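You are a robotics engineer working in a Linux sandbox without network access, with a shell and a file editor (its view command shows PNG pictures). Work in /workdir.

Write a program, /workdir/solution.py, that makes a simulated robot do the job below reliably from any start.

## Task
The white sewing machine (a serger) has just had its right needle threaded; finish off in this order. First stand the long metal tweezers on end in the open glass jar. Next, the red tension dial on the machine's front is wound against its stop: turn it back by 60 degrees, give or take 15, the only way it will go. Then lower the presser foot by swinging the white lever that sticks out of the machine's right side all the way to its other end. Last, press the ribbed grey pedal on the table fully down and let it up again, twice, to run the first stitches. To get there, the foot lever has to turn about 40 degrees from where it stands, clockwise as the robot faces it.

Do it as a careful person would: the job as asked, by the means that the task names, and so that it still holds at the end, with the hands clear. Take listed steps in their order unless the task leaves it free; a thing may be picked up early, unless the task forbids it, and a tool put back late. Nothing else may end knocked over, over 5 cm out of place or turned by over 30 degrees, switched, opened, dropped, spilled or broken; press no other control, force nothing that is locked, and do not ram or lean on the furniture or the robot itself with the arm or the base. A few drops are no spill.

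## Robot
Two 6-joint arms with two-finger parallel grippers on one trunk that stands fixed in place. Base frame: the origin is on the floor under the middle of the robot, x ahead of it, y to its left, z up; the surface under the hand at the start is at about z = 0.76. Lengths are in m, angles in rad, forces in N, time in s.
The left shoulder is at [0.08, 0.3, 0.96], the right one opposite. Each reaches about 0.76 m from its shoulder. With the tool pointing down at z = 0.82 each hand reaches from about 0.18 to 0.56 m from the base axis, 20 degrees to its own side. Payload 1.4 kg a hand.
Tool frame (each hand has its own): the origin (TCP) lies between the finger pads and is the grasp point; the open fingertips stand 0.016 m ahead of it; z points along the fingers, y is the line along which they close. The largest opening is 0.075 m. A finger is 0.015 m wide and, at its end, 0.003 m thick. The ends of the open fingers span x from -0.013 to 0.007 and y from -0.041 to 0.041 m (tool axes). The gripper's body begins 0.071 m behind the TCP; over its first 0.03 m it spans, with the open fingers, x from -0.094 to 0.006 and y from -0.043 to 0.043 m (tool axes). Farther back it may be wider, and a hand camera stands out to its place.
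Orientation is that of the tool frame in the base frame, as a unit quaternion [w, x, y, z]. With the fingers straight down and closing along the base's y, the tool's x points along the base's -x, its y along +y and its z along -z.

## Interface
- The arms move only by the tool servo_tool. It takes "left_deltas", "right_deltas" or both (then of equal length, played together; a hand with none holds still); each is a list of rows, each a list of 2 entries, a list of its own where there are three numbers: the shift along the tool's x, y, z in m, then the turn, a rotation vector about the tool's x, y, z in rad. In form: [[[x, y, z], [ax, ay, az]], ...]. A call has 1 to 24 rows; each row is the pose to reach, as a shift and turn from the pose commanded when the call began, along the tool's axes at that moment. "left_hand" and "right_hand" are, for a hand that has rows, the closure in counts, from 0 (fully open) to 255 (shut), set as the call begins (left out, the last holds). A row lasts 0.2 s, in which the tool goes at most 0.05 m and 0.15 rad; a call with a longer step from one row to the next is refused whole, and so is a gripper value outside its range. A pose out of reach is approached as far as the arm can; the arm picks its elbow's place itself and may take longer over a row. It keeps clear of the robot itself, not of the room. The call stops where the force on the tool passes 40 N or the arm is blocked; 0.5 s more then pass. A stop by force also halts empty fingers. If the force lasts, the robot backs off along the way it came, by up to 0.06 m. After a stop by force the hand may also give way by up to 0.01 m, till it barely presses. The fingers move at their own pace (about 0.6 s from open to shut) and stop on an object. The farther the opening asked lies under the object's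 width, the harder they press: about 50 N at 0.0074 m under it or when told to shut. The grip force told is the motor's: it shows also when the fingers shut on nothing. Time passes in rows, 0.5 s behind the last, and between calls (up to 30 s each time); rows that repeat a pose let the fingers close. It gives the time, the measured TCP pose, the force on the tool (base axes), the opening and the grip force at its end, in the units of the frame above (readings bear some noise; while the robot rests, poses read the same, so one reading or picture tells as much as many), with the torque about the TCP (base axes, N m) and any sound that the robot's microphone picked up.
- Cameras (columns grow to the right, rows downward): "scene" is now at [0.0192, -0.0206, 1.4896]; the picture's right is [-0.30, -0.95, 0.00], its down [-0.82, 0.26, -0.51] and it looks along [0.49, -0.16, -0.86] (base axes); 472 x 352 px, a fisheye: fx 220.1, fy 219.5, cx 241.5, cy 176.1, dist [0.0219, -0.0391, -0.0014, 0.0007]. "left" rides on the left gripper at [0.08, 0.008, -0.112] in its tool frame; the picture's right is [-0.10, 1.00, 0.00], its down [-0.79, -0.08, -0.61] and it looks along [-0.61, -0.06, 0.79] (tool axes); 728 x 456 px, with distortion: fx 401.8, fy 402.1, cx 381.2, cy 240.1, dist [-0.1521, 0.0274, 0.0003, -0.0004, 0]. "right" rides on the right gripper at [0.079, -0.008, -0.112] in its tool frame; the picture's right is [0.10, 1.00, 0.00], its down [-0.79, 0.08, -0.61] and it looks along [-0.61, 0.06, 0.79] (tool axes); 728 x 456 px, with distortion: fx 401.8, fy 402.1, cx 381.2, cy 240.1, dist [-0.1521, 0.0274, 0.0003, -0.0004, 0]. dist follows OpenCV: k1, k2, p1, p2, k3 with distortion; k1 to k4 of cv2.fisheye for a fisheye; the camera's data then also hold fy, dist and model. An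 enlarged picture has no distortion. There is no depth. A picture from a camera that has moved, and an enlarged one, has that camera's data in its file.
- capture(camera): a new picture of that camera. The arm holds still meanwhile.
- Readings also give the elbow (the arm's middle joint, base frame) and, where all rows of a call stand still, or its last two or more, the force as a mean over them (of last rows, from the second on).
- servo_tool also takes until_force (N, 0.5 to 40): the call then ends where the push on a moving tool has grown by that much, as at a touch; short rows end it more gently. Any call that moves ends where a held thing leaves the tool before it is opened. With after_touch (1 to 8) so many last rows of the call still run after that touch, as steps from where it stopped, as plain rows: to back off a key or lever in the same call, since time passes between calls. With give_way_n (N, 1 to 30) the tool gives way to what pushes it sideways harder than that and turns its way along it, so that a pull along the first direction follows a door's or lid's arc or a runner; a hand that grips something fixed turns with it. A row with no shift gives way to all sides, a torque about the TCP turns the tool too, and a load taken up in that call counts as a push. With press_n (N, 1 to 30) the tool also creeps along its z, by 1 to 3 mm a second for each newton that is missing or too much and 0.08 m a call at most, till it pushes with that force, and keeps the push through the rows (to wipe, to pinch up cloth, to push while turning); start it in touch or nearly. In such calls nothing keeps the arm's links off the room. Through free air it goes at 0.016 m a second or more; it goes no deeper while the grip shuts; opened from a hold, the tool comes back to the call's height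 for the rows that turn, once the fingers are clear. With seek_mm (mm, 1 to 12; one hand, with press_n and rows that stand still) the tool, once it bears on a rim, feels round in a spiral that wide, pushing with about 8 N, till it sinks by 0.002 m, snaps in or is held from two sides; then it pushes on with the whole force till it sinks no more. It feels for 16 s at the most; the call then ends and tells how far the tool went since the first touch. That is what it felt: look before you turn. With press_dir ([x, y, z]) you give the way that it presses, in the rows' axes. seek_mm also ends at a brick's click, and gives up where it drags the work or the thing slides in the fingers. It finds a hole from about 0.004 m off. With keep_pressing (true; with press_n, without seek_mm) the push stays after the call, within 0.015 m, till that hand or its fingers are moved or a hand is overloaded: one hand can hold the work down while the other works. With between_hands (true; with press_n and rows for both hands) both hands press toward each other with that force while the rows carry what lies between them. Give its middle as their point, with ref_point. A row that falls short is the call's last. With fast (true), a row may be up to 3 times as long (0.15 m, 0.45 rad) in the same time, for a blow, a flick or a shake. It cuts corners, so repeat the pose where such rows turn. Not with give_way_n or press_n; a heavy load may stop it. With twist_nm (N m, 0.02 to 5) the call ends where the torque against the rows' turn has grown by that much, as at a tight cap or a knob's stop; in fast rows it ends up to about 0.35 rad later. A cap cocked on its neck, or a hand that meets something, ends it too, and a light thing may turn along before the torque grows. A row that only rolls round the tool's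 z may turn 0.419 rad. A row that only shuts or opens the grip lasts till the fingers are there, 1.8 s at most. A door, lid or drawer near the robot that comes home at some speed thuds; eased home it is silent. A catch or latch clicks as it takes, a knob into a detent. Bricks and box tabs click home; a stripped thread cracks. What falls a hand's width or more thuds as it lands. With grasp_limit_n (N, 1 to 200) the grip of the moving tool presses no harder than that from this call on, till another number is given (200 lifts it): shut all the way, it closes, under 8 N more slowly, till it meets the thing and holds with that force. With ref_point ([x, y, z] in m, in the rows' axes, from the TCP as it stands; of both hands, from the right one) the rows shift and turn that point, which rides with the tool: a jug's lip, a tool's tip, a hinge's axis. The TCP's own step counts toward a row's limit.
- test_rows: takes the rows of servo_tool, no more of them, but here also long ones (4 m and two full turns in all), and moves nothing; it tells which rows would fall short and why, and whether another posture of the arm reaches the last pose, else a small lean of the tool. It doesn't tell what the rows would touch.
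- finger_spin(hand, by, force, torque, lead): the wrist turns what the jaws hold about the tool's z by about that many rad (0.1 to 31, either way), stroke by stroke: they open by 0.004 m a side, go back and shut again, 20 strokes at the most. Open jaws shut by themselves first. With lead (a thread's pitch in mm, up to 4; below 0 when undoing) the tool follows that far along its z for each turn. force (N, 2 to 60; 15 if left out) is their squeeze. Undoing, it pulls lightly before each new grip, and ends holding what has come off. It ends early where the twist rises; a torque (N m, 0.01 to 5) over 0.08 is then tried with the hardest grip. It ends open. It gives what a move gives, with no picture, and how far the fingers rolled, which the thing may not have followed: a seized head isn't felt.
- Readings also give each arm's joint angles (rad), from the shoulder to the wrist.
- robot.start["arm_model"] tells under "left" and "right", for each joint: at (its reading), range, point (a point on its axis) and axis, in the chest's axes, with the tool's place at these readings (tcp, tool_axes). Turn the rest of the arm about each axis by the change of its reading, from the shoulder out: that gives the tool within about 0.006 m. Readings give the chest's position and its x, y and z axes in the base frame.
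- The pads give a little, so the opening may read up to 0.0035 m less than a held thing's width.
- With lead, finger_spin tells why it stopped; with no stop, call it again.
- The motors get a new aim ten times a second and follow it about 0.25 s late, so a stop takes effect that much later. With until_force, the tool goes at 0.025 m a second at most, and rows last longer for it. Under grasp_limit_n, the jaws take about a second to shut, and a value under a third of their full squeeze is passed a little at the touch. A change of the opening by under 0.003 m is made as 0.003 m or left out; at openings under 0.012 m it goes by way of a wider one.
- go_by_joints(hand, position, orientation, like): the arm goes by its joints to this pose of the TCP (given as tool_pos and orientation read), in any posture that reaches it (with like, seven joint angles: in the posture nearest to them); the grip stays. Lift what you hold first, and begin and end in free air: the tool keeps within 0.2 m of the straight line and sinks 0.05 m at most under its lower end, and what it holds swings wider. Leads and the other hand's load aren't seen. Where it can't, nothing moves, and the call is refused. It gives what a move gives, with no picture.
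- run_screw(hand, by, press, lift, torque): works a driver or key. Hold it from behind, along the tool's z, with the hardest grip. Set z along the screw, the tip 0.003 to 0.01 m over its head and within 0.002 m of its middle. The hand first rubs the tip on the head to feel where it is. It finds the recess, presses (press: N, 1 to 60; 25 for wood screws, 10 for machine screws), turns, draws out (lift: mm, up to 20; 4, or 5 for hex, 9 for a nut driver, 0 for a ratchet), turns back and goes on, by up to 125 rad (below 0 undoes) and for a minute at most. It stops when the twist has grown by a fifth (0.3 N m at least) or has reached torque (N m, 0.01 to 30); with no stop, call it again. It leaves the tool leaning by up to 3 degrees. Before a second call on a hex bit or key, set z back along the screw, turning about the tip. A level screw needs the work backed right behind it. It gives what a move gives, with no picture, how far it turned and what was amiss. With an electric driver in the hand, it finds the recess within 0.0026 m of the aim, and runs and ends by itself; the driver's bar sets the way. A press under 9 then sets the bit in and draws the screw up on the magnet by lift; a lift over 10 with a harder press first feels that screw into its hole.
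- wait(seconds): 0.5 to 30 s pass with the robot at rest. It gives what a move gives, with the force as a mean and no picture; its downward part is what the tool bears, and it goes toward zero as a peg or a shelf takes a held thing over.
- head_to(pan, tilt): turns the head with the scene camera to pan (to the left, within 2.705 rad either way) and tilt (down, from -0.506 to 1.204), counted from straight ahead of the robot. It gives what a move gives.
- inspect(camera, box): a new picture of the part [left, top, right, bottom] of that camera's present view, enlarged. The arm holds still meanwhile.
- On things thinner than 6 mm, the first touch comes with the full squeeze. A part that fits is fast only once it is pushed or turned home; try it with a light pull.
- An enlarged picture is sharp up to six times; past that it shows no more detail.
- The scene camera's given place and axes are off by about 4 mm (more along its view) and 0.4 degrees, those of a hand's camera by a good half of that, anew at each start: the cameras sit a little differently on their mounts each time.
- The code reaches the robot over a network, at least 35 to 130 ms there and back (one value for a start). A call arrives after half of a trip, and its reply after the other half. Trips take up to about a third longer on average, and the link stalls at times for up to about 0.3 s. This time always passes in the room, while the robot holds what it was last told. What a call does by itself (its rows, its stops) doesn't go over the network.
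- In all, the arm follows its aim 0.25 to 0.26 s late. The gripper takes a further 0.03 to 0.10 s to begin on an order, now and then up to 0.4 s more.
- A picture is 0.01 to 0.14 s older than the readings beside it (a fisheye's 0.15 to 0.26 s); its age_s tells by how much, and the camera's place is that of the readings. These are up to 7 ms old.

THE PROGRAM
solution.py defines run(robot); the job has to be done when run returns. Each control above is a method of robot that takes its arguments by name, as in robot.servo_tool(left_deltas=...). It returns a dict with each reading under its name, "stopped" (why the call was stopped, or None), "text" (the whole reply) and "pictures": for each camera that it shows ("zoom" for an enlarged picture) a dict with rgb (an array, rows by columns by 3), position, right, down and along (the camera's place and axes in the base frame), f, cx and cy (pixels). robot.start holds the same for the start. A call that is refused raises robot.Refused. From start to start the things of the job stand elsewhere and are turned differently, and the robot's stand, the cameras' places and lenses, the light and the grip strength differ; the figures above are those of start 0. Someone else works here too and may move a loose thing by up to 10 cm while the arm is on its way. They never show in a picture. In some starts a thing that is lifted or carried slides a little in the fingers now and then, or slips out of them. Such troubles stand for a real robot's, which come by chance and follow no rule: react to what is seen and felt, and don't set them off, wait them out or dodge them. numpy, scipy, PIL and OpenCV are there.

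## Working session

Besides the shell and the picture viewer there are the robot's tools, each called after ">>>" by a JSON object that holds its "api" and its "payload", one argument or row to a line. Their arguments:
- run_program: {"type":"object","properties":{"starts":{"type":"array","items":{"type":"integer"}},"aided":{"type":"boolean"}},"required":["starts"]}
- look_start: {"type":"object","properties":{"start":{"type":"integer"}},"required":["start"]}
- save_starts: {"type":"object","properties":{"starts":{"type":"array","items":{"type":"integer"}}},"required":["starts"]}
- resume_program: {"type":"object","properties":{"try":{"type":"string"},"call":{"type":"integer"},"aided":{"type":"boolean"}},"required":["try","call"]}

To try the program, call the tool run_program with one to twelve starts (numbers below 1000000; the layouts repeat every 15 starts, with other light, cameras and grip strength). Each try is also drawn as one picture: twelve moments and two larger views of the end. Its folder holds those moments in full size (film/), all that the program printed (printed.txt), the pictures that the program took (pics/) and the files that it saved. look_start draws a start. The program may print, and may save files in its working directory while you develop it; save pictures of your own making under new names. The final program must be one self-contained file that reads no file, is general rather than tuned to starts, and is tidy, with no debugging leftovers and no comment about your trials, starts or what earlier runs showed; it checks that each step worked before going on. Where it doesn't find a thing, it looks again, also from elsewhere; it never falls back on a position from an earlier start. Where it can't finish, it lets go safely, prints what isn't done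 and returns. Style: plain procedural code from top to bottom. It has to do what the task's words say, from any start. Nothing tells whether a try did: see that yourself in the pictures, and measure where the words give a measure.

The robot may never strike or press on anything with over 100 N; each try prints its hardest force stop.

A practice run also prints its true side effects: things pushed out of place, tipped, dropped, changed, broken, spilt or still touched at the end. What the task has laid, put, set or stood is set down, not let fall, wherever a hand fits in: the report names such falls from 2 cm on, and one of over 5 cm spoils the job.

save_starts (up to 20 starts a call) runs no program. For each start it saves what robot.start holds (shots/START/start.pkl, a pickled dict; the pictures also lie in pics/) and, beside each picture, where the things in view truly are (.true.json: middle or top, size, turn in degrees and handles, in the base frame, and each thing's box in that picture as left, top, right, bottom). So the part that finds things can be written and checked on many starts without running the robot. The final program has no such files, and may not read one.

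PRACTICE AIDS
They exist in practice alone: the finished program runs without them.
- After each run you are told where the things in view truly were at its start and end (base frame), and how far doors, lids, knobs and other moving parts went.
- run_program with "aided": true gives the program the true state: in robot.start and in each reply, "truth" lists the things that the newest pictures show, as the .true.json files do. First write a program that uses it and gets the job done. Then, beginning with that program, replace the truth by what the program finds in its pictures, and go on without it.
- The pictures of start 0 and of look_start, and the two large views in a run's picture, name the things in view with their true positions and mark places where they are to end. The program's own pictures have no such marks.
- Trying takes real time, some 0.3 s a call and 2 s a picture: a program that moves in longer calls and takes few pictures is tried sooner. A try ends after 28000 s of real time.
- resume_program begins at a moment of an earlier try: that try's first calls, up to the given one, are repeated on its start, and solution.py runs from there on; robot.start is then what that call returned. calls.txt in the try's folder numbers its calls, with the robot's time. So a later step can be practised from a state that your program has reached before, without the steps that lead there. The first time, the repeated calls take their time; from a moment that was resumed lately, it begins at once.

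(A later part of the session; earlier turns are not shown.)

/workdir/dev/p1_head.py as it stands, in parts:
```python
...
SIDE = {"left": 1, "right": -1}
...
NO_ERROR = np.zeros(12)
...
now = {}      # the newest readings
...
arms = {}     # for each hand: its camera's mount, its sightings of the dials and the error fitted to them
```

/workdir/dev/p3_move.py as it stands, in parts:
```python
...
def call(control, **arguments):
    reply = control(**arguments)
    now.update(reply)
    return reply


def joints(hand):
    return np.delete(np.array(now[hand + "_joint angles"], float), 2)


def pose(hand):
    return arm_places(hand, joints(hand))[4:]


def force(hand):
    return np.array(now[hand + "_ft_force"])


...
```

```bash
cd /workdir && cat dev/p8_tweezers.py
```

```text
# ---------------------------------------------------------------- the tweezers

def look_at_jar(robot):
    """The head's close view of the jar and the air above it, or None if the jar is no longer there."""
    picture = head_look(robot, world["last jar"] + UP * 0.05, 0.12)
    score, jar = see_jar(picture, world["last jar"], 0.1); log('jar seen',round(score,2),(jar-world['last jar'])*1000)
    return picture if score > HINT and np.linalg.norm(jar - world["last jar"]) < 0.008 else None


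def find_jar(robot):
    world["jar"] = find(robot, "jar", see_jar)[0] - world["head error"]
    world["empty jar"] = None if "taken" in world else look_at_jar(robot)


def take_tweezers(robot):
    """Find and pick up the tweezers. Gives the hand, and their free end and its direction in its axes."""
    find_jar(robot)
    middle, to_tips = find(robot, "tweezers", see_tweezers); log('tw found',middle,tr('tweezers','centre'))
    hand, grip = plan_pick(middle, to_tips, SIDE)
    ready(robot, hand)
    set_opening(robot, hand, 0.075)

    picture = look_from_above(robot, hand, world["jar"], 0.07, joints(hand))
    score, jar = see_jar(picture, world["jar"], 0.07) if picture else (0, None)
    log('jar',world['jar'],'by hand',score,jar,tr('button jar','centre'))
    if score > HINT and np.linalg.norm(world["last jar"] - jar) < 0.022:
        world["jar"], world["head error"] = jar, world["last jar"] - jar

    picture = look_from_above(robot, hand, middle, 0.12, joints_for(hand, *pick_poses(middle, to_tips, grip)[0][0]))
    if picture:
        score, middle, to_tips = see_tweezers(picture, middle, 0.13); log('tw by hand',round(score,2),middle,np.degrees(np.arctan2(to_tips[1],to_tips[0])),tr('tweezers','centre'),tr('tweezers','yaw')); keep('above',picture)
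        if score < SURE:
            raise RuntimeError("the tweezers aren't where they were")
        hand, grip = plan_pick(middle, to_tips, [hand])
    set_opening(robot, hand, 0.04)
    travel(robot, hand, joints_for(hand, *pick_poses(middle, to_tips, grip)[0][0]))
    for _ in range(3):
        (high, low, (down, axes), out), held = pick_poses(middle, to_tips, grip)
        settle(robot, hand, *low, within=0.003)
        planned = middle
        angles = np.arctan2(to_tips[1], to_tips[0]) + np.radians(np.arange(-6, 7, 2))
        picture = hand_view(robot, hand); keep('low',picture)
        score, middle, to_tips = see_tweezers(picture, middle, 0.1, [grip[0]], angles); log('tw low',round(score,2),middle,np.degrees(np.arctan2(to_tips[1],to_tips[0])),tr('tweezers','centre'))
        if score < HINT or np.linalg.norm(middle - planned) > 0.025:
            raise RuntimeError("the tweezers aren't where they were")
        if np.linalg.norm(middle - planned) < 0.005:
            break

    push_home(robot, hand, [(down + UP * rise, axes) for rise in np.arange(0.024, -0.015, -0.001)], 15, lead=6)
    log('down',pose(hand)[0]-down,force(hand))
    world["taken"] = (hand, high, out)
    set_opening(robot, hand, 0.0); log('shut',pose(hand)[0]-down,now[hand+'_finger_gap'])
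    settle(robot, hand, *out, within=0.004, step=0.008)
    settle(robot, hand, *high, within=0.01)
    rep(hand,held,'lifted',hand_view(robot,hand))
    return hand, held


def see_held(picture, empty, hand, held, least_score):
    """How the tweezers now sit in the fingers: their free end and its direction in the tool's axes, or None."""
    tip, along = held
    tcp, axes = pose(hand)
    tcp = tcp + world["head error"]
    gripped = tip - along * (TWEEZERS_LENGTH - GRIP_FROM_END)
    plane = axes @ np.column_stack([along, unit(UP - along * along[2])])
    score, start, way = see_strip(picture, empty, tcp + axes @ gripped, plane, (0.035, 0.11), 0.015,
                                  np.radians(np.arange(-46, 100, 2)))
    if score < least_score:
        return None
    along = axes.T @ way
    aside = axes.T @ (start - tcp) - gripped
    log('held',round(score,2),aside*1000,along)
    return gripped + aside - along * (aside @ along) + along * (TWEEZERS_LENGTH - GRIP_FROM_END), along


def aim_at_jar(robot, hand, as_taken):
    """Bring the held tweezers' free end into the jar's mouth. Gives the hand's pose for the jar's floor."""
    held = as_taken
    for _ in range(8):
        manner = plan_place(hand, held)[1]; log('place',manner)
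        if manner is None:
            raise RuntimeError("the jar is out of reach")
        beside, over = place_poses(held, *manner)[:2]
        load = [[*(held[0] - held[1] * back), 0.008] for back in (0, 0.03, 0.06, 0.09)]
        travel(robot, hand, joints_for(hand, *beside), load)
        empty = look_at_jar(robot)
        if empty:
            world["empty jar"] = world["empty jar"] or empty
            settle(robot, hand, *over, within=0.003, step=0.015)
        picture = empty and look_at_jar(robot)
        if not picture:
            find_jar(robot)
            continue
        rep(hand,held,'over',picture,empty)
        planned, held = held, see_held(picture, empty, hand, as_taken, SURE)
        if not held:
            world["blind headings"].append(manner[0])
            raise RuntimeError("the tweezers aren't seen in the fingers")
        if np.linalg.norm(held[0] - planned[0]) > 0.012:
            continue
        _, over, mouth, floor = place_poses(held, *manner)
        settle(robot, hand, *over, within=0.003, step=0.01)
        settle(robot, hand, *mouth, within=0.003, step=0.01)
        picture = look_at_jar(robot); rep(hand,held,'mouth',picture,empty)
        in_mouth = picture and see_held(picture, empty, hand, as_taken, HINT)
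        if in_mouth and np.linalg.norm(in_mouth[0] - held[0]) < 0.018:
            return floor
        settle(robot, hand, *over, within=0.005, step=0.01)
    raise RuntimeError("the tweezers can't be brought into the jar's mouth")


def put_in_jar(robot, hand, held):
    """Lower the held tweezers into the jar until they stand on its floor, and let go."""
    tcp, axes = aim_at_jar(robot, hand, held)
    way = unit(tcp - pose(hand)[0])
    course = [(tcp + way * depth, axes) for depth in np.arange(-0.025, 0.02, 0.001)]
    settle(robot, hand, *course[0], within=0.004, step=0.008)
    reached = push_home(robot, hand, course, 8, lead=5)
    log('floor at',reached-25); rep(hand,held,'floor')
    set_opening(robot, hand, 0.03); log(extra(now))
    del world["taken"]
    withdraw(robot, hand)


def seen_in_jar(robot):
    """Whether the jar's mouth shows a strip that it didn't show while it was empty."""
    picture = world.get("empty jar") and look_at_jar(robot)
    if picture: keep('end',picture)
    return bool(picture) and see_strip(picture, world["empty jar"], world["last jar"], np.eye(3),
                                       (-0.014, 0.014), 0.018, np.radians(np.arange(0, 180, 6)))[0] > SURE


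def stand_tweezers(robot):
    if not seen_in_jar(robot):
        put_in_jar(robot, *take_tweezers(robot))
        if not seen_in_jar(robot):
            raise RuntimeError("the tweezers aren't seen in the jar")
    world["jar filled"] = True
```

```bash
cd /workdir && cat dev/p9_controls.py; cat dev/devutil.py dev/e0.py dev/e9.py dev/e7.py dev/build.sh
```

```text
# ---------------------------------------------------------------- the dial, the lever and the pedal

def choose(ways):
    """Of the ways (hand, manner, poses) to do something, the roomiest: its hand, ready to go, and its manner."""
    def worth(way):
        room = pose_room(way[0], way[2], HAND_BALLS[1:])
        return room + 0.3 * (room > 0.3 and len(arms[way[0]]["sightings"]) > 0)

    best = max(ways, key=worth)
    if worth(best) <= 0:
        raise RuntimeError("it is out of reach")
    return best[:2]


def dial_pose(camera_side, roll, gap):
    """The pose with the TCP `gap` before the red dial's face, the fingers over and under it but for a roll."""
    axes = world["axes"] @ turn_about(0, roll) @ [[0, 0, 1], [camera_side, 0, 0], [0, camera_side, 0]]
    return at_machine([-gap, 0, 0]), axes


def read_dial(robot, hand, camera_side):
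    for roll in (0.0, 0.25, -0.25):
        settle(robot, hand, *dial_pose(camera_side, roll, 0.035), within=0.003)
        angle = see_pointer(hand_look(robot, hand, world["dial"], 0.03))
        if angle is not None:
            return angle
    raise RuntimeError("the red dial's mark isn't to be seen")


def turn_dial(robot):
    """Turn the red dial away from its stop in short bites, till its mark shows the angle asked for."""
    hand, side = choose([(hand, side, [dial_pose(side, roll, gap) for roll in (-0.3, 0.3) for gap in (0.005, 0.07)])
                         for side in (-1, 1) for hand in SIDE])
    ready(robot, hand)
    travel(robot, hand, joints_for(hand, *dial_pose(side, 0.0, 0.07)))
    set_opening(robot, hand, 0.05)
    angle = read_dial(robot, hand, side)
    goal = world.setdefault("dial goal", angle - np.sign(angle) * DIAL_TURN)
    log('dial',hand,side,np.degrees(angle),tr('red tension dial'))
    for _ in range(7):
        if abs(goal - angle) < np.radians(5):
            break
        bite = np.clip(goal - angle, -0.58, 0.58)
        for gap in (0.022, 0.005):
            settle(robot, hand, *dial_pose(side, -bite / 2, gap), within=0.0015, step=0.005)
        log('at dial',(pose(hand)[0]-world['dial'])@world['axes'],force(hand))
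        set_opening(robot, hand, 0.0)
        log('grip',now[hand+'_finger_gap'],(pose(hand)[0]-world['dial'])@world['axes'],force(hand))
        if now[hand + "_finger_gap"] > DIAL_RADIUS:
            tcp, axes = pose(hand)
            move(robot, hand, tcp, axes @ turn_about(2, bite))
            log('turned',np.degrees(bite),np.degrees(turn_between(axes,pose(hand)[1])),now[hand+'_finger_gap'],force(hand),now[hand+'_wrist_torque'],extra(now))
        set_opening(robot, hand, 0.05)
        tcp, axes = pose(hand)
        move(robot, hand, tcp - 0.03 * axes[:, 2], axes, step=0.008)
        angle = read_dial(robot, hand, side)
        log('read',np.degrees(angle),tr('red tension dial'))
    settle(robot, hand, *dial_pose(side, 0.0, 0.07), within=0.01)
    if abs(goal - angle) > np.radians(10):
        raise RuntimeError(f"the dial's mark is {np.degrees(abs(goal - angle)):.0f} degrees from where it should be")


def lever_pose(manner, angle, over=0.0, back=0.0):
    """The pose in which the side of the shut fingers lies on the lever's thumb plate, or `over` it."""
    yaw, pitch = manner
    lever = turn_about(0, -angle)
    axes = world["axes"] @ turn_about(2, yaw) @ turn_about(1, pitch) @ lever @ [[0, 0, 1], [1, 0, 0], [0, 1, 0]]
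    place = at_machine(LEVER_PIVOT + lever @ [-0.006, -LEVER_OUT + 0.002, LEVER_TOP + 0.005 + over])
    return place - back * axes[:, 2], axes


def lower_foot(robot):
    """Press the lever's thumb plate down along its arc to the stop."""
    manners = np.radians([[20, 15], [35, 15], [10, 15], [20, 30], [10, 30]])
    hand, manner = choose([(hand, manner, [lever_pose(manner, LEVER_UP, 0.02, 0.07), lever_pose(manner, LEVER_UP, 0.02),
                                           lever_pose(manner, LEVER_DOWN)]) for manner in manners for hand in SIDE])
    log('lever',hand,np.degrees(manner))
    ready(robot, hand)
    travel(robot, hand, joints_for(hand, *lever_pose(manner, LEVER_UP, 0.02, 0.07)), within=0.004)
    set_opening(robot, hand, 0.0)
    settle(robot, hand, *lever_pose(manner, LEVER_UP, 0.02), within=0.003, step=0.01)
    settle(robot, hand, *lever_pose(manner, LEVER_UP, 0.008), within=0.003, step=0.01)
    angles = np.arange(LEVER_UP + 0.16, LEVER_DOWN - 0.26, -0.02)
    angle = angles[push_home(robot, hand, [lever_pose(manner, angle) for angle in angles], np.sum(angles > LEVER_DOWN + 0.3))]
    log('lever at',np.degrees(angle))
    settle(robot, hand, *lever_pose(manner, LEVER_DOWN, 0.03), within=0.008)
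    settle(robot, hand, *lever_pose(manner, LEVER_DOWN, 0.03, 0.07), within=0.01)
    if not LEVER_DOWN - 0.2 < angle < LEVER_DOWN + 0.3:
        raise RuntimeError("the fingers didn't come to rest on the lever at its lower end")


def pedal_pose(manner, over):
    """The pose in which the shut fingertips are `over` the raised end of the pedal."""
    heading, tilt = manner
    middle, slope = world["pedal"]
    axes = turn_about(2, heading) @ turn_about(1, np.pi - tilt)
    return middle + slope @ [0.04, 0, 0] + UP * over - FINGERTIP * axes[:, 2], axes


def press_pedal(robot):
    """Press the pedal to its stop and let it up again, twice."""
    for hand in SIDE:
        rest(robot, hand)
    world["pedal"] = find(robot, "pedal", see_pedal)
    manners = list(product(np.radians([0, -45, 45, -90, 90]), (0.0, 0.2, 0.4)))
    hand, manner = choose([(hand, manner, [pedal_pose(manner, over) for over in (0.1, -0.025)])
                           for manner in manners for hand in SIDE])
    log('pedal',hand,manner)
    ready(robot, hand)
    set_opening(robot, hand, 0.075)
    picture = look_from_above(robot, hand, world["pedal"][0], 0.09, joints_for(hand, *pedal_pose(manner, 0.1)))
    if picture:
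        score, *pedal = see_pedal(picture, world["pedal"][0], 0.1); log('pedal by hand',round(score,2),pedal[0],world['pedal'][0],tr('pedal','centre')); keep('pedal',picture)
        if score < HINT or np.linalg.norm(pedal[0] - world["pedal"][0]) > 0.04:
            raise RuntimeError("the pedal isn't where it was")
        world["pedal"] = pedal
    set_opening(robot, hand, 0.0)
    travel(robot, hand, joints_for(hand, *pedal_pose(manner, 0.1)))
    overs = np.arange(0.02, -0.047, -0.001)
    while world["presses"] < 2:
        settle(robot, hand, *pedal_pose(manner, overs[0]), within=0.003, step=0.015)
        over = overs[push_home(robot, hand, [pedal_pose(manner, over) for over in overs], np.sum(overs > -0.012))]
        log('pedal at',over)
        settle(robot, hand, *pedal_pose(manner, 0.05), within=0.008, step=0.01)
        if not -0.043 < over < -0.012:
            raise RuntimeError("the fingers didn't come to rest on the pedal at its stop")
        world["presses"] += 1


# ---------------------------------------------------------------- the job

def withdraw(robot, hand):
    """Draw the hand back and up from what it was at, and put the arm away."""
    if np.abs(joints(hand) - RAISED).max() > 0.15:
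        tcp, axes = pose(hand)
        for back, rise in ((0.06, 0.05), (0.06, 0.0), (0.0, 0.06)):
            clear = (tcp - back * axes[:, 2] + rise * UP, axes)
            if pose_room(hand, [clear]) > 0:
                settle(robot, hand, *clear, within=0.01)
                break
        rest(robot, hand)


def let_go(robot):
    """Lay down what a hand may still hold where it was taken, and put both arms away."""
    if "taken" in world:
        hand, high, (out, axes) = world["taken"]
        tcp, turned = pose(hand)
        if np.linalg.norm((tcp - out)[:2]) > 0.04:
            settle(robot, hand, np.r_[tcp[:2], max(tcp[2], TABLE + JAR_HEIGHT + TWEEZERS_LENGTH)], turned, within=0.01)
            travel(robot, hand, joints_for(hand, *high))
        settle(robot, hand, out - UP * 0.008, axes, within=0.004)
        set_opening(robot, hand, 0.04)
        del world["taken"]
    for hand in SIDE:
        withdraw(robot, hand)


def get_bearings(robot):
    find_machine(robot)
    world["pedal"] = find(robot, "pedal", see_pedal)


def run(robot):
    steps = [("find the serger and its pedal", get_bearings, 2),
             ("stand the tweezers in the jar", stand_tweezers, 7),
             ("turn the red dial back", turn_dial, 3),
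             ("lower the presser foot", lower_foot, 3),
             ("press the pedal twice", press_pedal, 4)]
    try:
        raise_arms(robot)
        while steps:
            name, step, tries = steps[0]
            try:
                step(robot)
                steps.pop(0)
            except (RuntimeError, robot.Refused) as trouble:
                print(f"Trouble at the step '{name}': {trouble}."); log('TROUBLE',trouble,extra(now),tr('tweezers','centre'),tr('button jar','centre'))
                let_go(robot)
                if tries == 1:
                    break
                steps[0] = (name, step, tries - 1)
        let_go(robot)
    except (RuntimeError, robot.Refused) as trouble:
        print(f"The arms can't be put away: {trouble}.")
    if steps:
        print("Not done: " + "; ".join(name for name, _, _ in steps) + ".")
import json,pickle
LOG=[]
np.set_printoptions(precision=4,suppress=True,linewidth=200)
def log(*a): LOG.append(f"{now.get('time',0):.0f}s "+' '.join(str(x) for x in a)); open('log.txt','w').write('\n'.join(LOG)+'\n')
def things(r):
    t=r.get('truth',[]); t=t['things'] if isinstance(t,dict) else t
    return {x['name']:x for x in t}
def extra(r): return [l for l in r['text'].split('\n') if not l.startswith(('left','right','chest','head','time'))]
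def set_truth(T):
    a=np.array(T['pedal']['axis']); yaw=np.round(np.arctan2(-a[0],a[1])/(np.pi/4))*np.pi/4
    M=turn_about(2,yaw); o=np.array(T['pedal']['pivot'])-M@[0.38,-0.25,0.778]
    world.update(axes=M,dial=o+M@[0.584,-0.022,1.026],pedal=(np.array(T['pedal']['centre'])+[0,0,.005],M@turn_about(1,-0.21)),jar=np.r_[T['button jar']['centre'][:2],0.858])
def true_tweezers(T):
    u=level(np.radians(T['tweezers']['yaw'])); return np.array(T['tweezers']['centre'])-u*0.075,u
def tr(name,key='now'): return things(now).get(name,{}).get(key)
REC=[]
def true_line():
    t=things(now)
    if 'tweezer leg' not in t or 'tweezers' not in t: return None
    c=np.array(t['tweezers']['centre']); pv=np.array(t['tweezer leg']['pivot']); return c,unit(c-pv)
def keep(name,picture): REC.append(dict(name=name,picture=picture,truth=things(now),world=dict(world),arms=dict(arms))); pickle.dump(REC,open('REC.pkl','wb'))
def rep(hand,held,name,picture=None,empty=None):
    tcp,axes=pose(hand); L=true_line(); s=''
    if L:
        c,u=L; u=u*np.sign(u@axes@held[1]); s=f"tip err tool {(axes.T@(c+u*.075-tcp)-held[0])*1000} dir {axes.T@u} tip-jar {(c+u*.075-np.array(tr('button jar','centre') or [0,0,0]))*1000}"
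    log(name,now[hand+'_finger_gap'],s)
    if picture:
        REC.append(dict(name=name,hand=hand,pose=(tcp,axes),held=held,picture=picture,empty=empty,line=L,world=dict(world),jar=tr('button jar','centre'))); pickle.dump(REC,open('REC.pkl','wb'))

# fault injection: drop once at the jar's side; tweezers step only
_travel=travel; DONE=[]
def travel(robot,hand,q_to,load=(),within=0.01):
    if len(load) and not DONE:
        DONE.append(1); way=free_way(hand,joints(hand),q_to,np.vstack([TOOL_BALLS,*load])); follow(robot,hand,way[:int(len(way)*FRAC)])
        set_opening(robot,hand,0.04); log('DROP',extra(now)); set_opening(robot,hand,0.0); log('gap',now[hand+'_finger_gap'])
    _travel(robot,hand,q_to,load,within)
FRAC=0.55
def turn_dial(robot): pass
lower_foot=press_pedal=turn_dial
def run(robot):
    raise_arms(robot); find_machine(robot)
    world['pedal']=find(robot,'pedal',see_pedal)
    stand_tweezers(robot)
cd /workdir/dev; cat p[0-9]_*.py devutil.py $1 > ../solution.py
```

```bash
cd /workdir && ls runs | tail -8; cut -c1-260 runs/017_start37/log.txt | tail -90
```

```text
016_start29
016_start34
016_start35
016_start39
017_start17
017_start23
017_start37
017_start41
509s down [-0.0008 -0.0023  0.0061] [-3.5  4.8  3.5]
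510s shut [-0.0008 -0.0024  0.0064] 0.007
516s lifted 0.007 tip err tool [ 4.1918  3.4272 -0.7848] dir [ 0.9871  0.0152 -0.1591] tip-jar [  -3.2591 -172.1732   79.8694]
516s place (np.float64(4.4505895925855405), np.float64(0.3490658503988659), -0.07)
523s jar seen 0.85 [-0.8  0.   0. ]
528s jar seen 0.74 [0. 0. 0.]
528s over 0.007 tip err tool [-0.2687 -4.0312 -5.9948] dir [ 0.9867  0.0157 -0.1618] tip-jar [-3.7649 -0.9858 84.8908]
528s strip 0.16
528s TROUBLE the tweezers aren't seen in the fingers ['5.28 times; it has an f, cx and cy of its own'] [0.198, 0.002, 0.962] [0.211, 0.033, 0.809]
547s jar seen 0.8 [-0.8  0.   0. ]
547s strip 0.3
552s find jar 0.8 [0.221 0.033 0.858]
554s jar seen 0.8 [-0.8  0.   0. ]
565s find tweezers 0.85 [ 0.284  -0.1158  0.764 ]
565s tw found [ 0.284  -0.1158  0.764 ] [0.276, -0.11, 0.766]
565s [(0.34, 'left', (1, 1, -0.08)), (0.22, 'left', (1, -1, 0.35)), (0.19, 'right', (1, 1, -0.08)), (0.16, 'right', (1, 1, 0.05))]
576s jar [0.2114 0.025  0.858 ] by hand 0.7611532211303711 [0.2122 0.025  0.858 ] [0.211, 0.033, 0.809]
579s tw by hand 0.85 [ 0.2824 -0.1126  0.764 ] -156.00000000000003 [0.276, -0.11, 0.766] -158.0
579s [(0.34, 'left', (1, 1, -0.08)), (0.22, 'left', (1, 1, 0.05)), (0.22, 'left', (1, -1, 0.35))]
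591s tw low 0.81 [ 0.284  -0.1134  0.764 ] -157.00000000000003 [0.276, -0.11, 0.766]
593s push 2 [ 0.0195 -2.1997 -0.0332] [ 0.4 -0.1 -0.1] [ 0.6 -1.   0.5] []
594s push 8 [-0.3512 -0.1164 -0.4817] [ 0.4 -0.1 -0.2] [ 1.2 -0.5  0.7] []
595s push 12 [ 0.0338  1.0473 -0.1123] [-0.1  0.   0.2] [-1.5  2.2  1.7] []
596s push 17 [-0.0348  1.1409 -0.4638] [-0.3  0.1  0.2] [-2.9  2.2  1.2] []
597s push 17 [-0.5278  0.2512 -0.4468] [-0.3  0.1  0.3] [ 0.5 -1.2  3.8] []
599s push 19 [-0.8203  0.6363  0.1969] [-0.4  0.1  0.2] [-0.6  1.5  6.2] []
600s push 19 [0.0454 0.6068 0.2513] [0.1 0.4 0. ] [ 2.1 -0.8  9.6] []
601s push 19 [-1.2287 -0.2273  0.1891] [0.1 0.3 0.2] [-0.8  1.1 10.5] []
603s down [-0.0009 -0.0002  0.0073] [ 0.1 -0.3  0.6]
604s shut [-0.0011  0.0001  0.0073] 0.007
609s lifted 0.007 tip err tool [5.1729 2.4544 1.4557] dir [ 0.9904  0.0111 -0.1376] tip-jar [  -4.6883 -173.7649   71.5792]
609s place (np.float64(4.4505895925855405), np.float64(0.3490658503988659), -0.07)
616s jar seen 0.84 [-0.8  0.   0. ]
621s jar seen 0.76 [0. 0. 0.]
621s over 0.007 tip err tool [-0.4052 -5.4249 -5.2766] dir [ 0.9868  0.012  -0.1617] tip-jar [-2.8923 -1.4001 85.6926]
621s strip 0.18
621s TROUBLE the tweezers aren't seen in the fingers ['5.28 times; it has an f, cx and cy of its own'] [0.199, 0.002, 0.963] [0.211, 0.033, 0.809]
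640s jar seen 0.79 [-0.8  0.   0. ]
640s strip 0.34
645s find jar 0.81 [0.221 0.033 0.858]
647s jar seen 0.8 [-0.8  0.   0. ]
658s find tweezers 0.85 [ 0.284  -0.1182  0.764 ]
658s tw found [ 0.284  -0.1182  0.764 ] [0.276, -0.112, 0.766]
658s [(0.19, 'right', (1, 1, -0.08)), (0.17, 'left', (1, 1, -0.08)), (0.12, 'right', (1, 1, 0.05)), (0.12, 'left', (1, 1, 0.05))]
668s jar [0.2122 0.025  0.858 ] by hand 0.3655737340450287 [0.2074 0.0354 0.858 ] [0.211, 0.033, 0.809]
671s tw by hand 0.8 [ 0.2736 -0.1166  0.764 ] -155.5 [0.276, -0.112, 0.766] -157.0
671s [(0.2, 'right', (1, 1, 0.05)), (0.19, 'right', (1, 1, -0.08))]
681s tw low 0.8 [ 0.272  -0.1134  0.764 ] -158.0 [0.276, -0.112, 0.766]
682s push 5 [-0.9614 -1.0916 -0.3694] [-0.3  0.  -0.2] [-1.5 -1.7  2.1] []
684s push 11 [-1.0647 -0.2613 -0.1081] [-0.3  0.2 -0.2] [-1.9 -1.4  1.6] []
685s push 17 [ 0.2986 -0.0575  0.1638] [ 0.2  0.1 -0.3] [-2.2 -1.8  1. ] []
686s push 21 [ 2.6042  1.2902 -0.343 ] [-0.  -0.4 -0.1] [0.5 1.4 3. ] []
687s push 22 [2.402  1.993  0.2559] [-0.  -0.5 -0.1] [ 0.7 -0.1  5.9] []
688s push 23 [1.796  2.0433 0.1105] [-0.2 -0.6 -0. ] [ 0.  -0.8  9.5] []
690s push 23 [2.4183 1.6536 0.0067] [-0.4 -0.6  0.1] [ 0.1 -0.6 11.7] []
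691s down [0.0026 0.0014 0.0028] [2.8 2.7 1.9]
693s shut [0.0023 0.0017 0.0027] 0.007
698s lifted 0.007 tip err tool [ 0.9922  1.6987 -5.1629] dir [ 0.9989  0.0214 -0.0416] tip-jar [  -7.5288 -180.6958   85.8529]
698s place (np.float64(2.356194490192345), np.float64(0.17453292519943295), 0.07)
705s jar seen 0.81 [0. 0. 0.]
710s jar seen 0.78 [0. 0. 0.]
710s over 0.007 tip err tool [  6.2475   0.6989 -10.3209] dir [ 0.996  -0.0228 -0.0864] tip-jar [ 4.2811 -5.977  79.5713]
710s strip 0.15
710s TROUBLE the tweezers aren't seen in the fingers ['5.27 times; it has an f, cx and cy of its own'] [0.198, 0.042, 0.96] [0.211, 0.033, 0.809]
728s jar seen 0.79 [0. 0. 0.]
728s strip 0.26
733s find jar 0.81 [0.221 0.033 0.858]
735s jar seen 0.79 [0. 0. 0.]
745s find tweezers 0.85 [ 0.2824 -0.1246  0.764 ]
745s tw found [ 0.2824 -0.1246  0.764 ] [0.274, -0.119, 0.766]
745s [(0.15, 'left', (1, 1, -0.08)), (0.12, 'right', (1, 1, -0.08)), (0.1, 'left', (1, -1, 0.35))]
756s jar [0.2074 0.0354 0.858 ] by hand 0.7501075863838196 [0.2114 0.025  0.858 ] [0.211, 0.033, 0.809]
760s tw by hand 0.86 [ 0.2816 -0.1214  0.764 ] -154.5 [0.274, -0.119, 0.766] -156.0
760s [(0.17, 'left', (1, 1, -0.08)), (0.11, 'left', (1, -1, 0.35)), (0.06, 'left', (1, 1, 0.05))]
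770s tw low 0.83 [ 0.2832 -0.1206  0.764 ] -156.5 [0.274, -0.119, 0.766]
771s push 7 [-0.6546  0.3036  0.2697] [-0.2 -0.   0. ] [ 1.7 -3.8  0.3] []
772s push 12 [ 0.4993  0.296  -0.4941] [-0.1 -0.  -0.1] [-2.1  4.4  1.7] []
774s push 16 [ 1.2201 -0.7132  0.2658] [ 0.2 -0.1 -0.1] [ 0.1 -0.3  2.2] []
775s push 18 [ 0.2956 -1.0583  0.1705] [ 0.2 -0.1 -0.1] [ 2.8 -2.6  4.5] []
776s push 18 [ 0.0167 -1.2762  0.2132] [0.5 0.5 0.3] [ 4.3 -6.5  8.5] []
777s push 19 [-0.1998 -1.284   0.2531] [0.4 0.4 0. ] [-1.4  3.9  7.5] []
779s down [-0.0001 -0.0014  0.0072] [-3.1  4.8  2.3]
780s shut [-0.0015  0.0006  0.0071] 0.007
786s lifted 0.007 tip err tool [5.9858 3.4331 0.6793] dir [ 0.9893  0.0137 -0.1455] tip-jar [  -3.0689 -187.1502   80.6148]
786s place (np.float64(4.4505895925855405), np.float64(0.3490658503988659), -0.07)
793s jar seen 0.84 [-0.8  0.   0. ]
798s jar seen 0.76 [0. 0. 0.]
798s over 0.007 tip err tool [-0.6744 -5.9683 -5.0722] dir [ 0.9875  0.0128 -0.1568] tip-jar [-3.7649  0.0142 84.8908]
798s strip 0.19
798s TROUBLE the tweezers aren't seen in the fingers ['5.27 times; it has an f, cx and cy of its own'] [0.198, 0.003, 0.962] [0.211, 0.033, 0.809]
```

```bash
cd /workdir && cat dev/edit.py dev/off.py dev/chk.py; ls runs/017_start37; tail -30 runs/017_start37/calls.txt | cut -c1-300
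```

```text
def sub(f,old,new):
    s=open(f).read(); assert s.count(old)>=1,(f,old); open(f,'w').write(s.replace(old,new))
def between(f,a,b,new):
    s=open(f).read(); i=s.index(a); j=s.index(b,i) if b else len(s); open(f,'w').write(s[:i]+new+s[j:])
# offline loader: exec the parts
import sys,json,pickle,glob; sys.path.insert(0,'/workdir/dev')
for f in sorted(glob.glob('/workdir/dev/p[0-9]*.py')): exec(compile(open(f).read(),f,'exec'))
from lib0 import loadpic, room_of
np.set_printoptions(precision=3,suppress=True,linewidth=200)
def start_truth(s): return {t['name']:t for t in json.load(open(f'/workdir/shots/{s%15}/pics/000_scene.true.json'))['things']}
def room(s): return room_of(start_truth(s))
def show(ims,out='/tmp/m1.png',H=300,C=6,g=0.7):
    ims=[cv2.resize(i if i.ndim==3 else np.dstack([i]*3),(int(i.shape[1]*H/i.shape[0]),H),interpolation=cv2.INTER_AREA) for i in ims]
    rows=[np.hstack(ims[i:i+C]) for i in range(0,len(ims),C)]; W=max(r.shape[1] for r in rows)
    im=np.vstack([np.pad(r,((0,0),(0,W-r.shape[1]),(0,0))) for r in rows])
    cv2.imwrite(out,(255*(im[...,::-1]/255.)**g).astype(np.uint8))
def init(s):
    st=pickle.load(open(f'/workdir/shots/{s%15}/start.pkl','rb')); now.update(st); world.clear(); world.update({"head error": np.zeros(3), "blind headings": []})
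    for hand in SIDE:
        arms[hand] = {"error": NO_ERROR, "sightings": [], "first": joints(hand)}
        tcp, axes = pose(hand); picture = st["pictures"][hand]
        arms[hand]["camera"] = (axes.T @ (picture["position"] - tcp), camera_axes(picture) @ axes)
        now[hand+'_joint angles']=np.insert(RAISED,2,0)
    M,o=room(s); T=start_truth(s)
    world.update(axes=M,dial=o+M@[0.584,-0.022,1.026],pedal=(np.array(T['pedal']['centre'])+[0,0,.005],M@turn_about(1,-0.21)))
    if 'button jar' in T: world['jar']=np.r_[T['button jar']['centre'][:2],0.858]
    return st
exec(open('/workdir/dev/off.py').read())
import re,os
ims=[]
for r in sorted(glob.glob(f'/workdir/runs/{sys.argv[1]}_start*')):
    L=open(r+'/log.txt').read().split('\n'); g=lambda k,i=0:[l.split(k)[1].split()[i] for l in L if k in l and len(l.split(k)[1].split())>i]
    f=lambda v,m=1,n=2:[round(float(x.strip('[],'))*m,n) for x in v if x.strip('[],')]
    mouth=[re.sub(r'\s+',' ',l.split('tip-jar')[1]) for l in L if ' mouth ' in l and 'tip-jar' in l]
    print(r.split('/')[-1],'tw',f(g('tw by hand')),'low',f(g('tw low')),'strip',f(g(' strip ')),'floor',g('floor at'),'dial',f(g(' read '),1,0),'lever',f(g('lever at'),1,0),'pedal',f(g('pedal at'),1000,0),mouth,[l[:90] for l in L if 'TROUBLE' in l])
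    R=pickle.load(open(r+'/REC.pkl','rb'))
    if len(sys.argv)>2: print('   ',[(e['name'],e['truth']['presser foot']['now']) for e in R if 'presser foot' in e.get('truth',{})])
    E=[e for e in R if e['name']=='end']
    if E:
        p=E[-1]['picture']; c=project(p,E[-1]['world']['last jar']).astype(int); h=130
        im=np.pad(p['rgb'],((h,h),(h,h),(0,0)))[c[1]:c[1]+2*h,c[0]:c[0]+2*h].copy(); cv2.putText(im,r.split('start')[1],(5,20),0,0.7,(255,255,255),2); ims.append(im)
show(ims,H=220,C=6)
REC.pkl
calls.txt
film
film.png
log.txt
pics
printed.txt
solution.py
625 773.6 s servo_tool
626 774.8 s servo_tool
627 776.0 s servo_tool
628 777.2 s servo_tool
629 778.8 s servo_tool
630 780.4 s servo_tool
631 781.2 s servo_tool
632 782.0 s servo_tool
633 782.8 s servo_tool
634 784.6 s servo_tool
635 785.7 s wait
636 785.8 s capture
637 790.7 s servo_tool
638 792.1 s head_to
639 793.2 s wait
640 793.3 s capture
641 793.4 s inspect
642 795.0 s servo_tool
643 795.8 s servo_tool
644 796.9 s head_to
645 797.9 s wait
646 798.0 s capture
647 798.1 s inspect
648 803.4 s servo_tool
649 805.4 s servo_tool
650 806.1 s servo_tool
651 807.9 s servo_tool
652 809.7 s servo_tool
653 810.5 s servo_tool
654 814.9 s servo_tool
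```

```bash
cd /workdir && cut -c1-230 runs/017_start37/log.txt | head -120 | sed -n 12,110p
```

```text
138s push 12 [ 0.2734 -0.1181  0.3254] [0.  0.1 0. ] [-0.9  0.7  2.2] []
139s push 18 [-0.0197 -0.0803  0.1153] [-0.  0.  0.] [0.3 0.  0.7] []
140s push 21 [-1.1838  0.033  -0.3785] [0.1 0.1 0. ] [-2.3 -1.4  6. ] []
141s push 22 [-0.705   0.4602 -0.1295] [ 0.1  0.2 -0. ] [-4.5  0.4 14.2] []
142s push 23 [-0.3054 -0.2644  0.2039] [0.3 0.4 0.1] [-2.8  0.3 19.7] []
143s push 24 [-1.0551  0.3301 -0.0223] [ 0.4  0.5 -0.3] [-3.2 -0.2 27. ] []
145s push 25 [-1.2155 -0.0893 -0.2497] [ 0.5  0.6 -0.2] [-2.4 -0.9 34. ] []
146s down [-0.0006 -0.0001  0.0026] [-2.2 -0.1  7.3]
148s shut [-0.0033 -0.0015  0.0023] 0.002
153s lifted 0.002 tip err tool [1.1563 2.4952 6.8847] dir [ 0.9977  0.0266 -0.0628] tip-jar [ -28.4634 -171.6347   71.8497]
153s place (np.float64(1.5707963267948966), np.float64(0.3490658503988659), -0.07)
158s DROP ['heard: thud']
160s gap 0.0
164s jar seen 0.78 [0.  0.8 0. ]
169s jar seen 0.79 [0.  0.8 0. ]
169s over 0.0 tip err tool [144.3459  42.1375 -62.1391] dir [ 0.0276  0.9398 -0.3407] tip-jar [-41.418  -99.3966 -38.3824]
169s strip 0.51
169s TROUBLE the tweezers aren't seen in the fingers ['5.40 times; it has an f, cx and cy of its own'] [0.274, -0.106, 0.766] [0.245, -0.032, 0.809]
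188s jar seen 0.78 [0.  0.8 0. ]
188s strip 0.11
193s find jar 0.79 [ 0.2538 -0.0342  0.858 ]
195s jar seen 0.79 [0. 0. 0.]
206s find tweezers 0.86 [ 0.2816 -0.1118  0.764 ]
206s tw found [ 0.2816 -0.1118  0.764 ] [0.274, -0.106, 0.766]
206s [(0.45, 'left', (1, 1, -0.08)), (0.45, 'right', (1, 1, -0.08)), (0.08, 'right', (1, 1, 0.05))]
271s jar [ 0.245  -0.0342  0.858 ] by hand 0.6196017265319824 [ 0.2514 -0.0286  0.858 ] [0.245, -0.032, 0.809]
278s tw by hand 0.85 [ 0.2816 -0.107   0.764 ] -158.99999999999997 [0.274, -0.106, 0.766] -161.0
278s [(0.56, 'left', (1, 1, -0.08)), (0.18, 'left', (1, 1, 0.05)), (0.06, 'left', (1, -1, 0.35))]
289s tw low 0.83 [ 0.2832 -0.1078  0.764 ] -160.5 [0.274, -0.106, 0.766]
290s push 1 [-0.3061 -0.9559 -0.0747] [ 0.1 -0.1  0.2] [ 4.3 -5.7 -0.9] []
292s push 3 [ 1.565  -1.2057  0.2152] [ 0.5 -0.2 -0.2] [-0.8 -0.4  0.4] []
293s push 8 [-0.3132  1.3816 -0.1673] [ 0.1 -0.1 -0. ] [-3.2  3.8  0.7] []
294s push 13 [-0.3651  1.4127 -0.0393] [-0.1 -0.  -0.1] [-6.1  6.3  0.2] []
295s push 17 [ 0.1614 -0.0771 -0.19  ] [-0.1 -0.  -0. ] [-4.9  7.   1.9] []
296s push 18 [ 0.0988  0.008  -0.0776] [-0.1 -0.  -0. ] [-3.3  3.6  3.9] []
298s push 18 [-0.7255 -0.9118 -0.0321] [0.  0.1 0.3] [-2.3  3.5  6.8] []
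299s down [ 0.0003 -0.0007  0.0082] [ 6.2 -7.6 -2. ]
301s shut [-0.0006 -0.0005  0.0073] 0.007
306s lifted 0.007 tip err tool [ 6.2648  2.0587 -1.941 ] dir [ 0.9873  0.0069 -0.1587] tip-jar [ -40.9718 -100.3828   79.7354]
306s place (np.float64(4.4505895925855405), np.float64(0.17453292519943295), 0.07)
313s jar seen 0.78 [ 0.  -0.8  0. ]
318s jar seen 0.76 [ 0.  -0.8  0. ]
318s over 0.007 tip err tool [ 1.415  -4.8905 -7.4172] dir [ 0.9865  0.0082 -0.1636] tip-jar [ 3.7522 11.4072 83.5218]
318s strip 0.79
318s held 0.79 [-0.7571  0.      3.0703] [ 0.9813 -0.     -0.1922]
324s jar seen 0.77 [ 0.  -0.8  0. ]
324s mouth 0.007 tip err tool [ 1.8751 -8.0206  4.9285] dir [ 0.987   0.0036 -0.1609] tip-jar [-4.6802  2.4391 26.7663]
324s strip 0.54
324s held 0.54 [-13.7155  -0.       4.1092] [ 0.983   0.     -0.1837]
329s push 0 [ 0.2359 -0.1005  2.7283] [0.  1.3 0.2] [-0.4  0.5  1.4] []
331s push 0 [-0.8394  1.0763 -0.38  ] [ 0.4  1.8 -0.3] [-0.8 -0.1  1. ] []
332s push 0 [-0.8394  1.0763 -0.38  ] [ 0.4  1.8 -0.3] [-0.3  0.6  2. ] []
333s push 2 [-2.4117  1.4143  0.2495] [ 0.4  1.9 -0.3] [ 0.5 -1.7 -0.7] []
334s push 3 [-3.177   2.5406  0.4195] [ 0.4  2.  -0.5] [ 1.2 -1.3  0.2] []
334s push 5 [-5.286   4.6967  0.7317] [ 0.8  2.2 -0.3] [ 0.2 -1.8 -4.3] []
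336s push 5 [-7.3313  6.3127  0.7114] [ 0.8  2.3 -0.4] [ 1.4 -1.8 -4.7] []
336s push 4 [-9.4886  9.094   0.66  ] [ 1.1  2.1 -0.1] [ 2.  -1.1 -2.2] []
338s push 6 [-13.0375  11.5818   1.006 ] [ 1.1  2.2 -0.2] [ 1.5 -3.3 -3. ] []
338s push 4 [-14.7917  16.3054   1.3198] [1.3 2.2 0.7] [-1.3 -0.6 -1.2] []
339s push 5 [-16.822   17.0745   1.741 ] [1.3 2.2 0.8] [ 2.  -2.4 -2.9] []
340s push 4 [-20.305   19.7561   1.4805] [1.6 2.4 0.9] [ 1.5 -2.1 -4. ] []
341s push 5 [-25.1884  24.2394   1.4156] [2.  2.4 0.4] [-0.3 -0.1  2.3] []
342s push 6 [-30.9042  28.5171   1.8481] [2.5 2.6 0.3] [ 1.5 -2.1 -1.2] []
342s push 5 [-38.0463  33.8416   2.3416] [3.2 2.6 0.1] [ 2.2 -2.5 -1.7] []
343s push 3 [-52.2247  44.3505   2.4355] [ 4.3  2.7 -0.2] [ 2.3 -3.2 -4.4] []
344s push 2 [-61.4542  49.6236   3.0081] [ 5.   2.4 -0.2] [ 1.7 -2.5 -3.5] []
345s push 0 [-70.8485  55.1935   4.4776] [ 5.1  2.3 -0.2] [ 4.3 -1.3 -4.3] []
346s push 0 [-84.3147  54.8927  18.8437] [3.7 1.1 3.4] [4.6 0.8 2.2] []
346s push 0 [-86.1253  52.217   18.5911] [3.3 1.2 3.5] [ 7.6 -2.1 -3.6] []
347s push 0 [-86.3592  52.0959  19.2714] [3.4 1.1 3.7] [ 6.2 -0.8 -2. ] []
348s push 0 [-87.8895  51.3368  20.8585] [3.7 0.9 4.1] [ 5.6 -1.  -1.1] []
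349s push 0 [-94.0778 -59.8142  63.7184] [ 7.7  6.3 -3.4] [-1.6  5.  -0.3] []
349s TROUBLE row 1 steps farther than a row can; nothing moved [] [0.155, -0.068, 0.935] [0.213, 0.024, 0.812]
371s jar seen 0.8 [-33.6  64.8   0. ]
376s find jar 0.8 [0.221 0.033 0.858]
378s jar seen 0.79 [0. 0. 0.]
389s find tweezers 0.86 [ 0.2816 -0.1142  0.764 ]
389s tw found [ 0.2816 -0.1142  0.764 ] [0.274, -0.108, 0.766]
389s [(0.47, 'right', (1, 1, -0.08)), (0.47, 'left', (1, 1, -0.08)), (0.43, 'left', (1, -1, 0.35)), (0.05, 'right', (1, 1, 0.05))]
401s jar [0.2186 0.0386 0.858 ] by hand 0.41336819529533386 [0.2074 0.0354 0.858 ] [0.211, 0.033, 0.809]
404s tw by hand 0.82 [ 0.2696 -0.1126  0.764 ] -158.0 [0.274, -0.108, 0.766] -160.0
404s [(0.38, 'right', (1, 1, -0.08)), (0.2, 'right', (1, 1, 0.05))]
414s tw low 0.84 [ 0.2712 -0.1102  0.764 ] -158.99999999999997 [0.274, -0.108, 0.766]
415s push 6 [-1.7801 -1.6839 -0.4648] [0.2 0.4 0.1] [-3.  -1.6  1.6] []
416s push 13 [1.1829 0.5616 0.3009] [-0.  -0.1 -0.2] [-1.8 -0.4  1.6] []
418s push 17 [ 2.7749  1.8866 -0.3227] [-0.2 -0.6 -0.1] [-1.2  0.3  1.2] []
419s push 20 [ 0.9455  0.8501 -0.4368] [-0.5 -0.4 -0. ] [-2.2 -2.9  4.1] []
420s push 22 [-0.9378  0.4805  0.0458] [-0.2  0.  -0.3] [-2.1 -2.8  8.7] []
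421s push 22 [0.755  0.8033 0.2089] [-0.3  0.   0.1] [-3.4 -3.  10.1] []
422s push 22 [-0.3549  1.5053 -0.3748] [-0.3  0.1 -0.2] [-2.5 -3.4 14.6] []
424s down [-0.0002  0.0008  0.0033] [-2.5 -2.7  2.8]
426s shut [0.0006 0.0022 0.0032] 0.007
430s lifted 0.007 tip err tool [-2.6382  0.7994 -0.3473] dir [ 0.9904  0.0164 -0.1371] tip-jar [ -11.8957 -175.7933   78.6597]
430s place (np.float64(1.8325957145940461), np.float64(0.3490658503988659), -0.07)
437s jar seen 0.79 [0. 0. 0.]
442s jar seen 0.71 [0. 0. 0.]
442s over 0.007 tip err tool [ 3.7301  0.3801 -7.542 ] dir [ 0.985  -0.012  -0.1724] tip-jar [-2.8223 -5.9747 81.3144]
442s strip 0.44
442s TROUBLE the tweezers aren't seen in the fingers ['5.33 times; it has an f, cx and cy of its own'] [0.199, 0.058, 0.958] [0.211, 0.033, 0.809]
```

```bash
cd /workdir && awk '$2>320 && $2<334' runs/017_start37/calls.txt; cat > dev/e10.py <<'EOF'
def run(robot):
    now.update(robot.start)
    for hand in SIDE: arms[hand]={"error":NO_ERROR,"sightings":[]}
    hand='left'
    print(joints(hand),pose(hand)[0],pose(hand)[1])
    tcp,axes=pose(hand)
    rows=[[(axes.T@[0,0,-0.005*k]).tolist(),[0,0,0]] for k in range(1,11)]
    print(robot.test_rows(left_deltas=rows)['text'])
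    for k in range(6):
        r=call(robot.servo_tool,left_deltas=[[(axes.T@[0,0,-0.005]).tolist(),[0,0,0]]])
        print(r['text'] if k in (0,5) else '',pose(hand)[0]-tcp,joints(hand),force(hand))
EOF
sh dev/build.sh e10.py
```

```text
256 320.1 s servo_tool
257 322.0 s servo_tool
258 323.1 s head_to
259 324.2 s wait
260 324.2 s capture
261 324.3 s inspect
262 326.6 s servo_tool
263 327.6 s servo_tool
264 328.4 s servo_tool
265 329.4 s servo_tool
266 330.6 s servo_tool
267 331.6 s servo_tool
268 332.6 s servo_tool
269 333.5 s servo_tool
```

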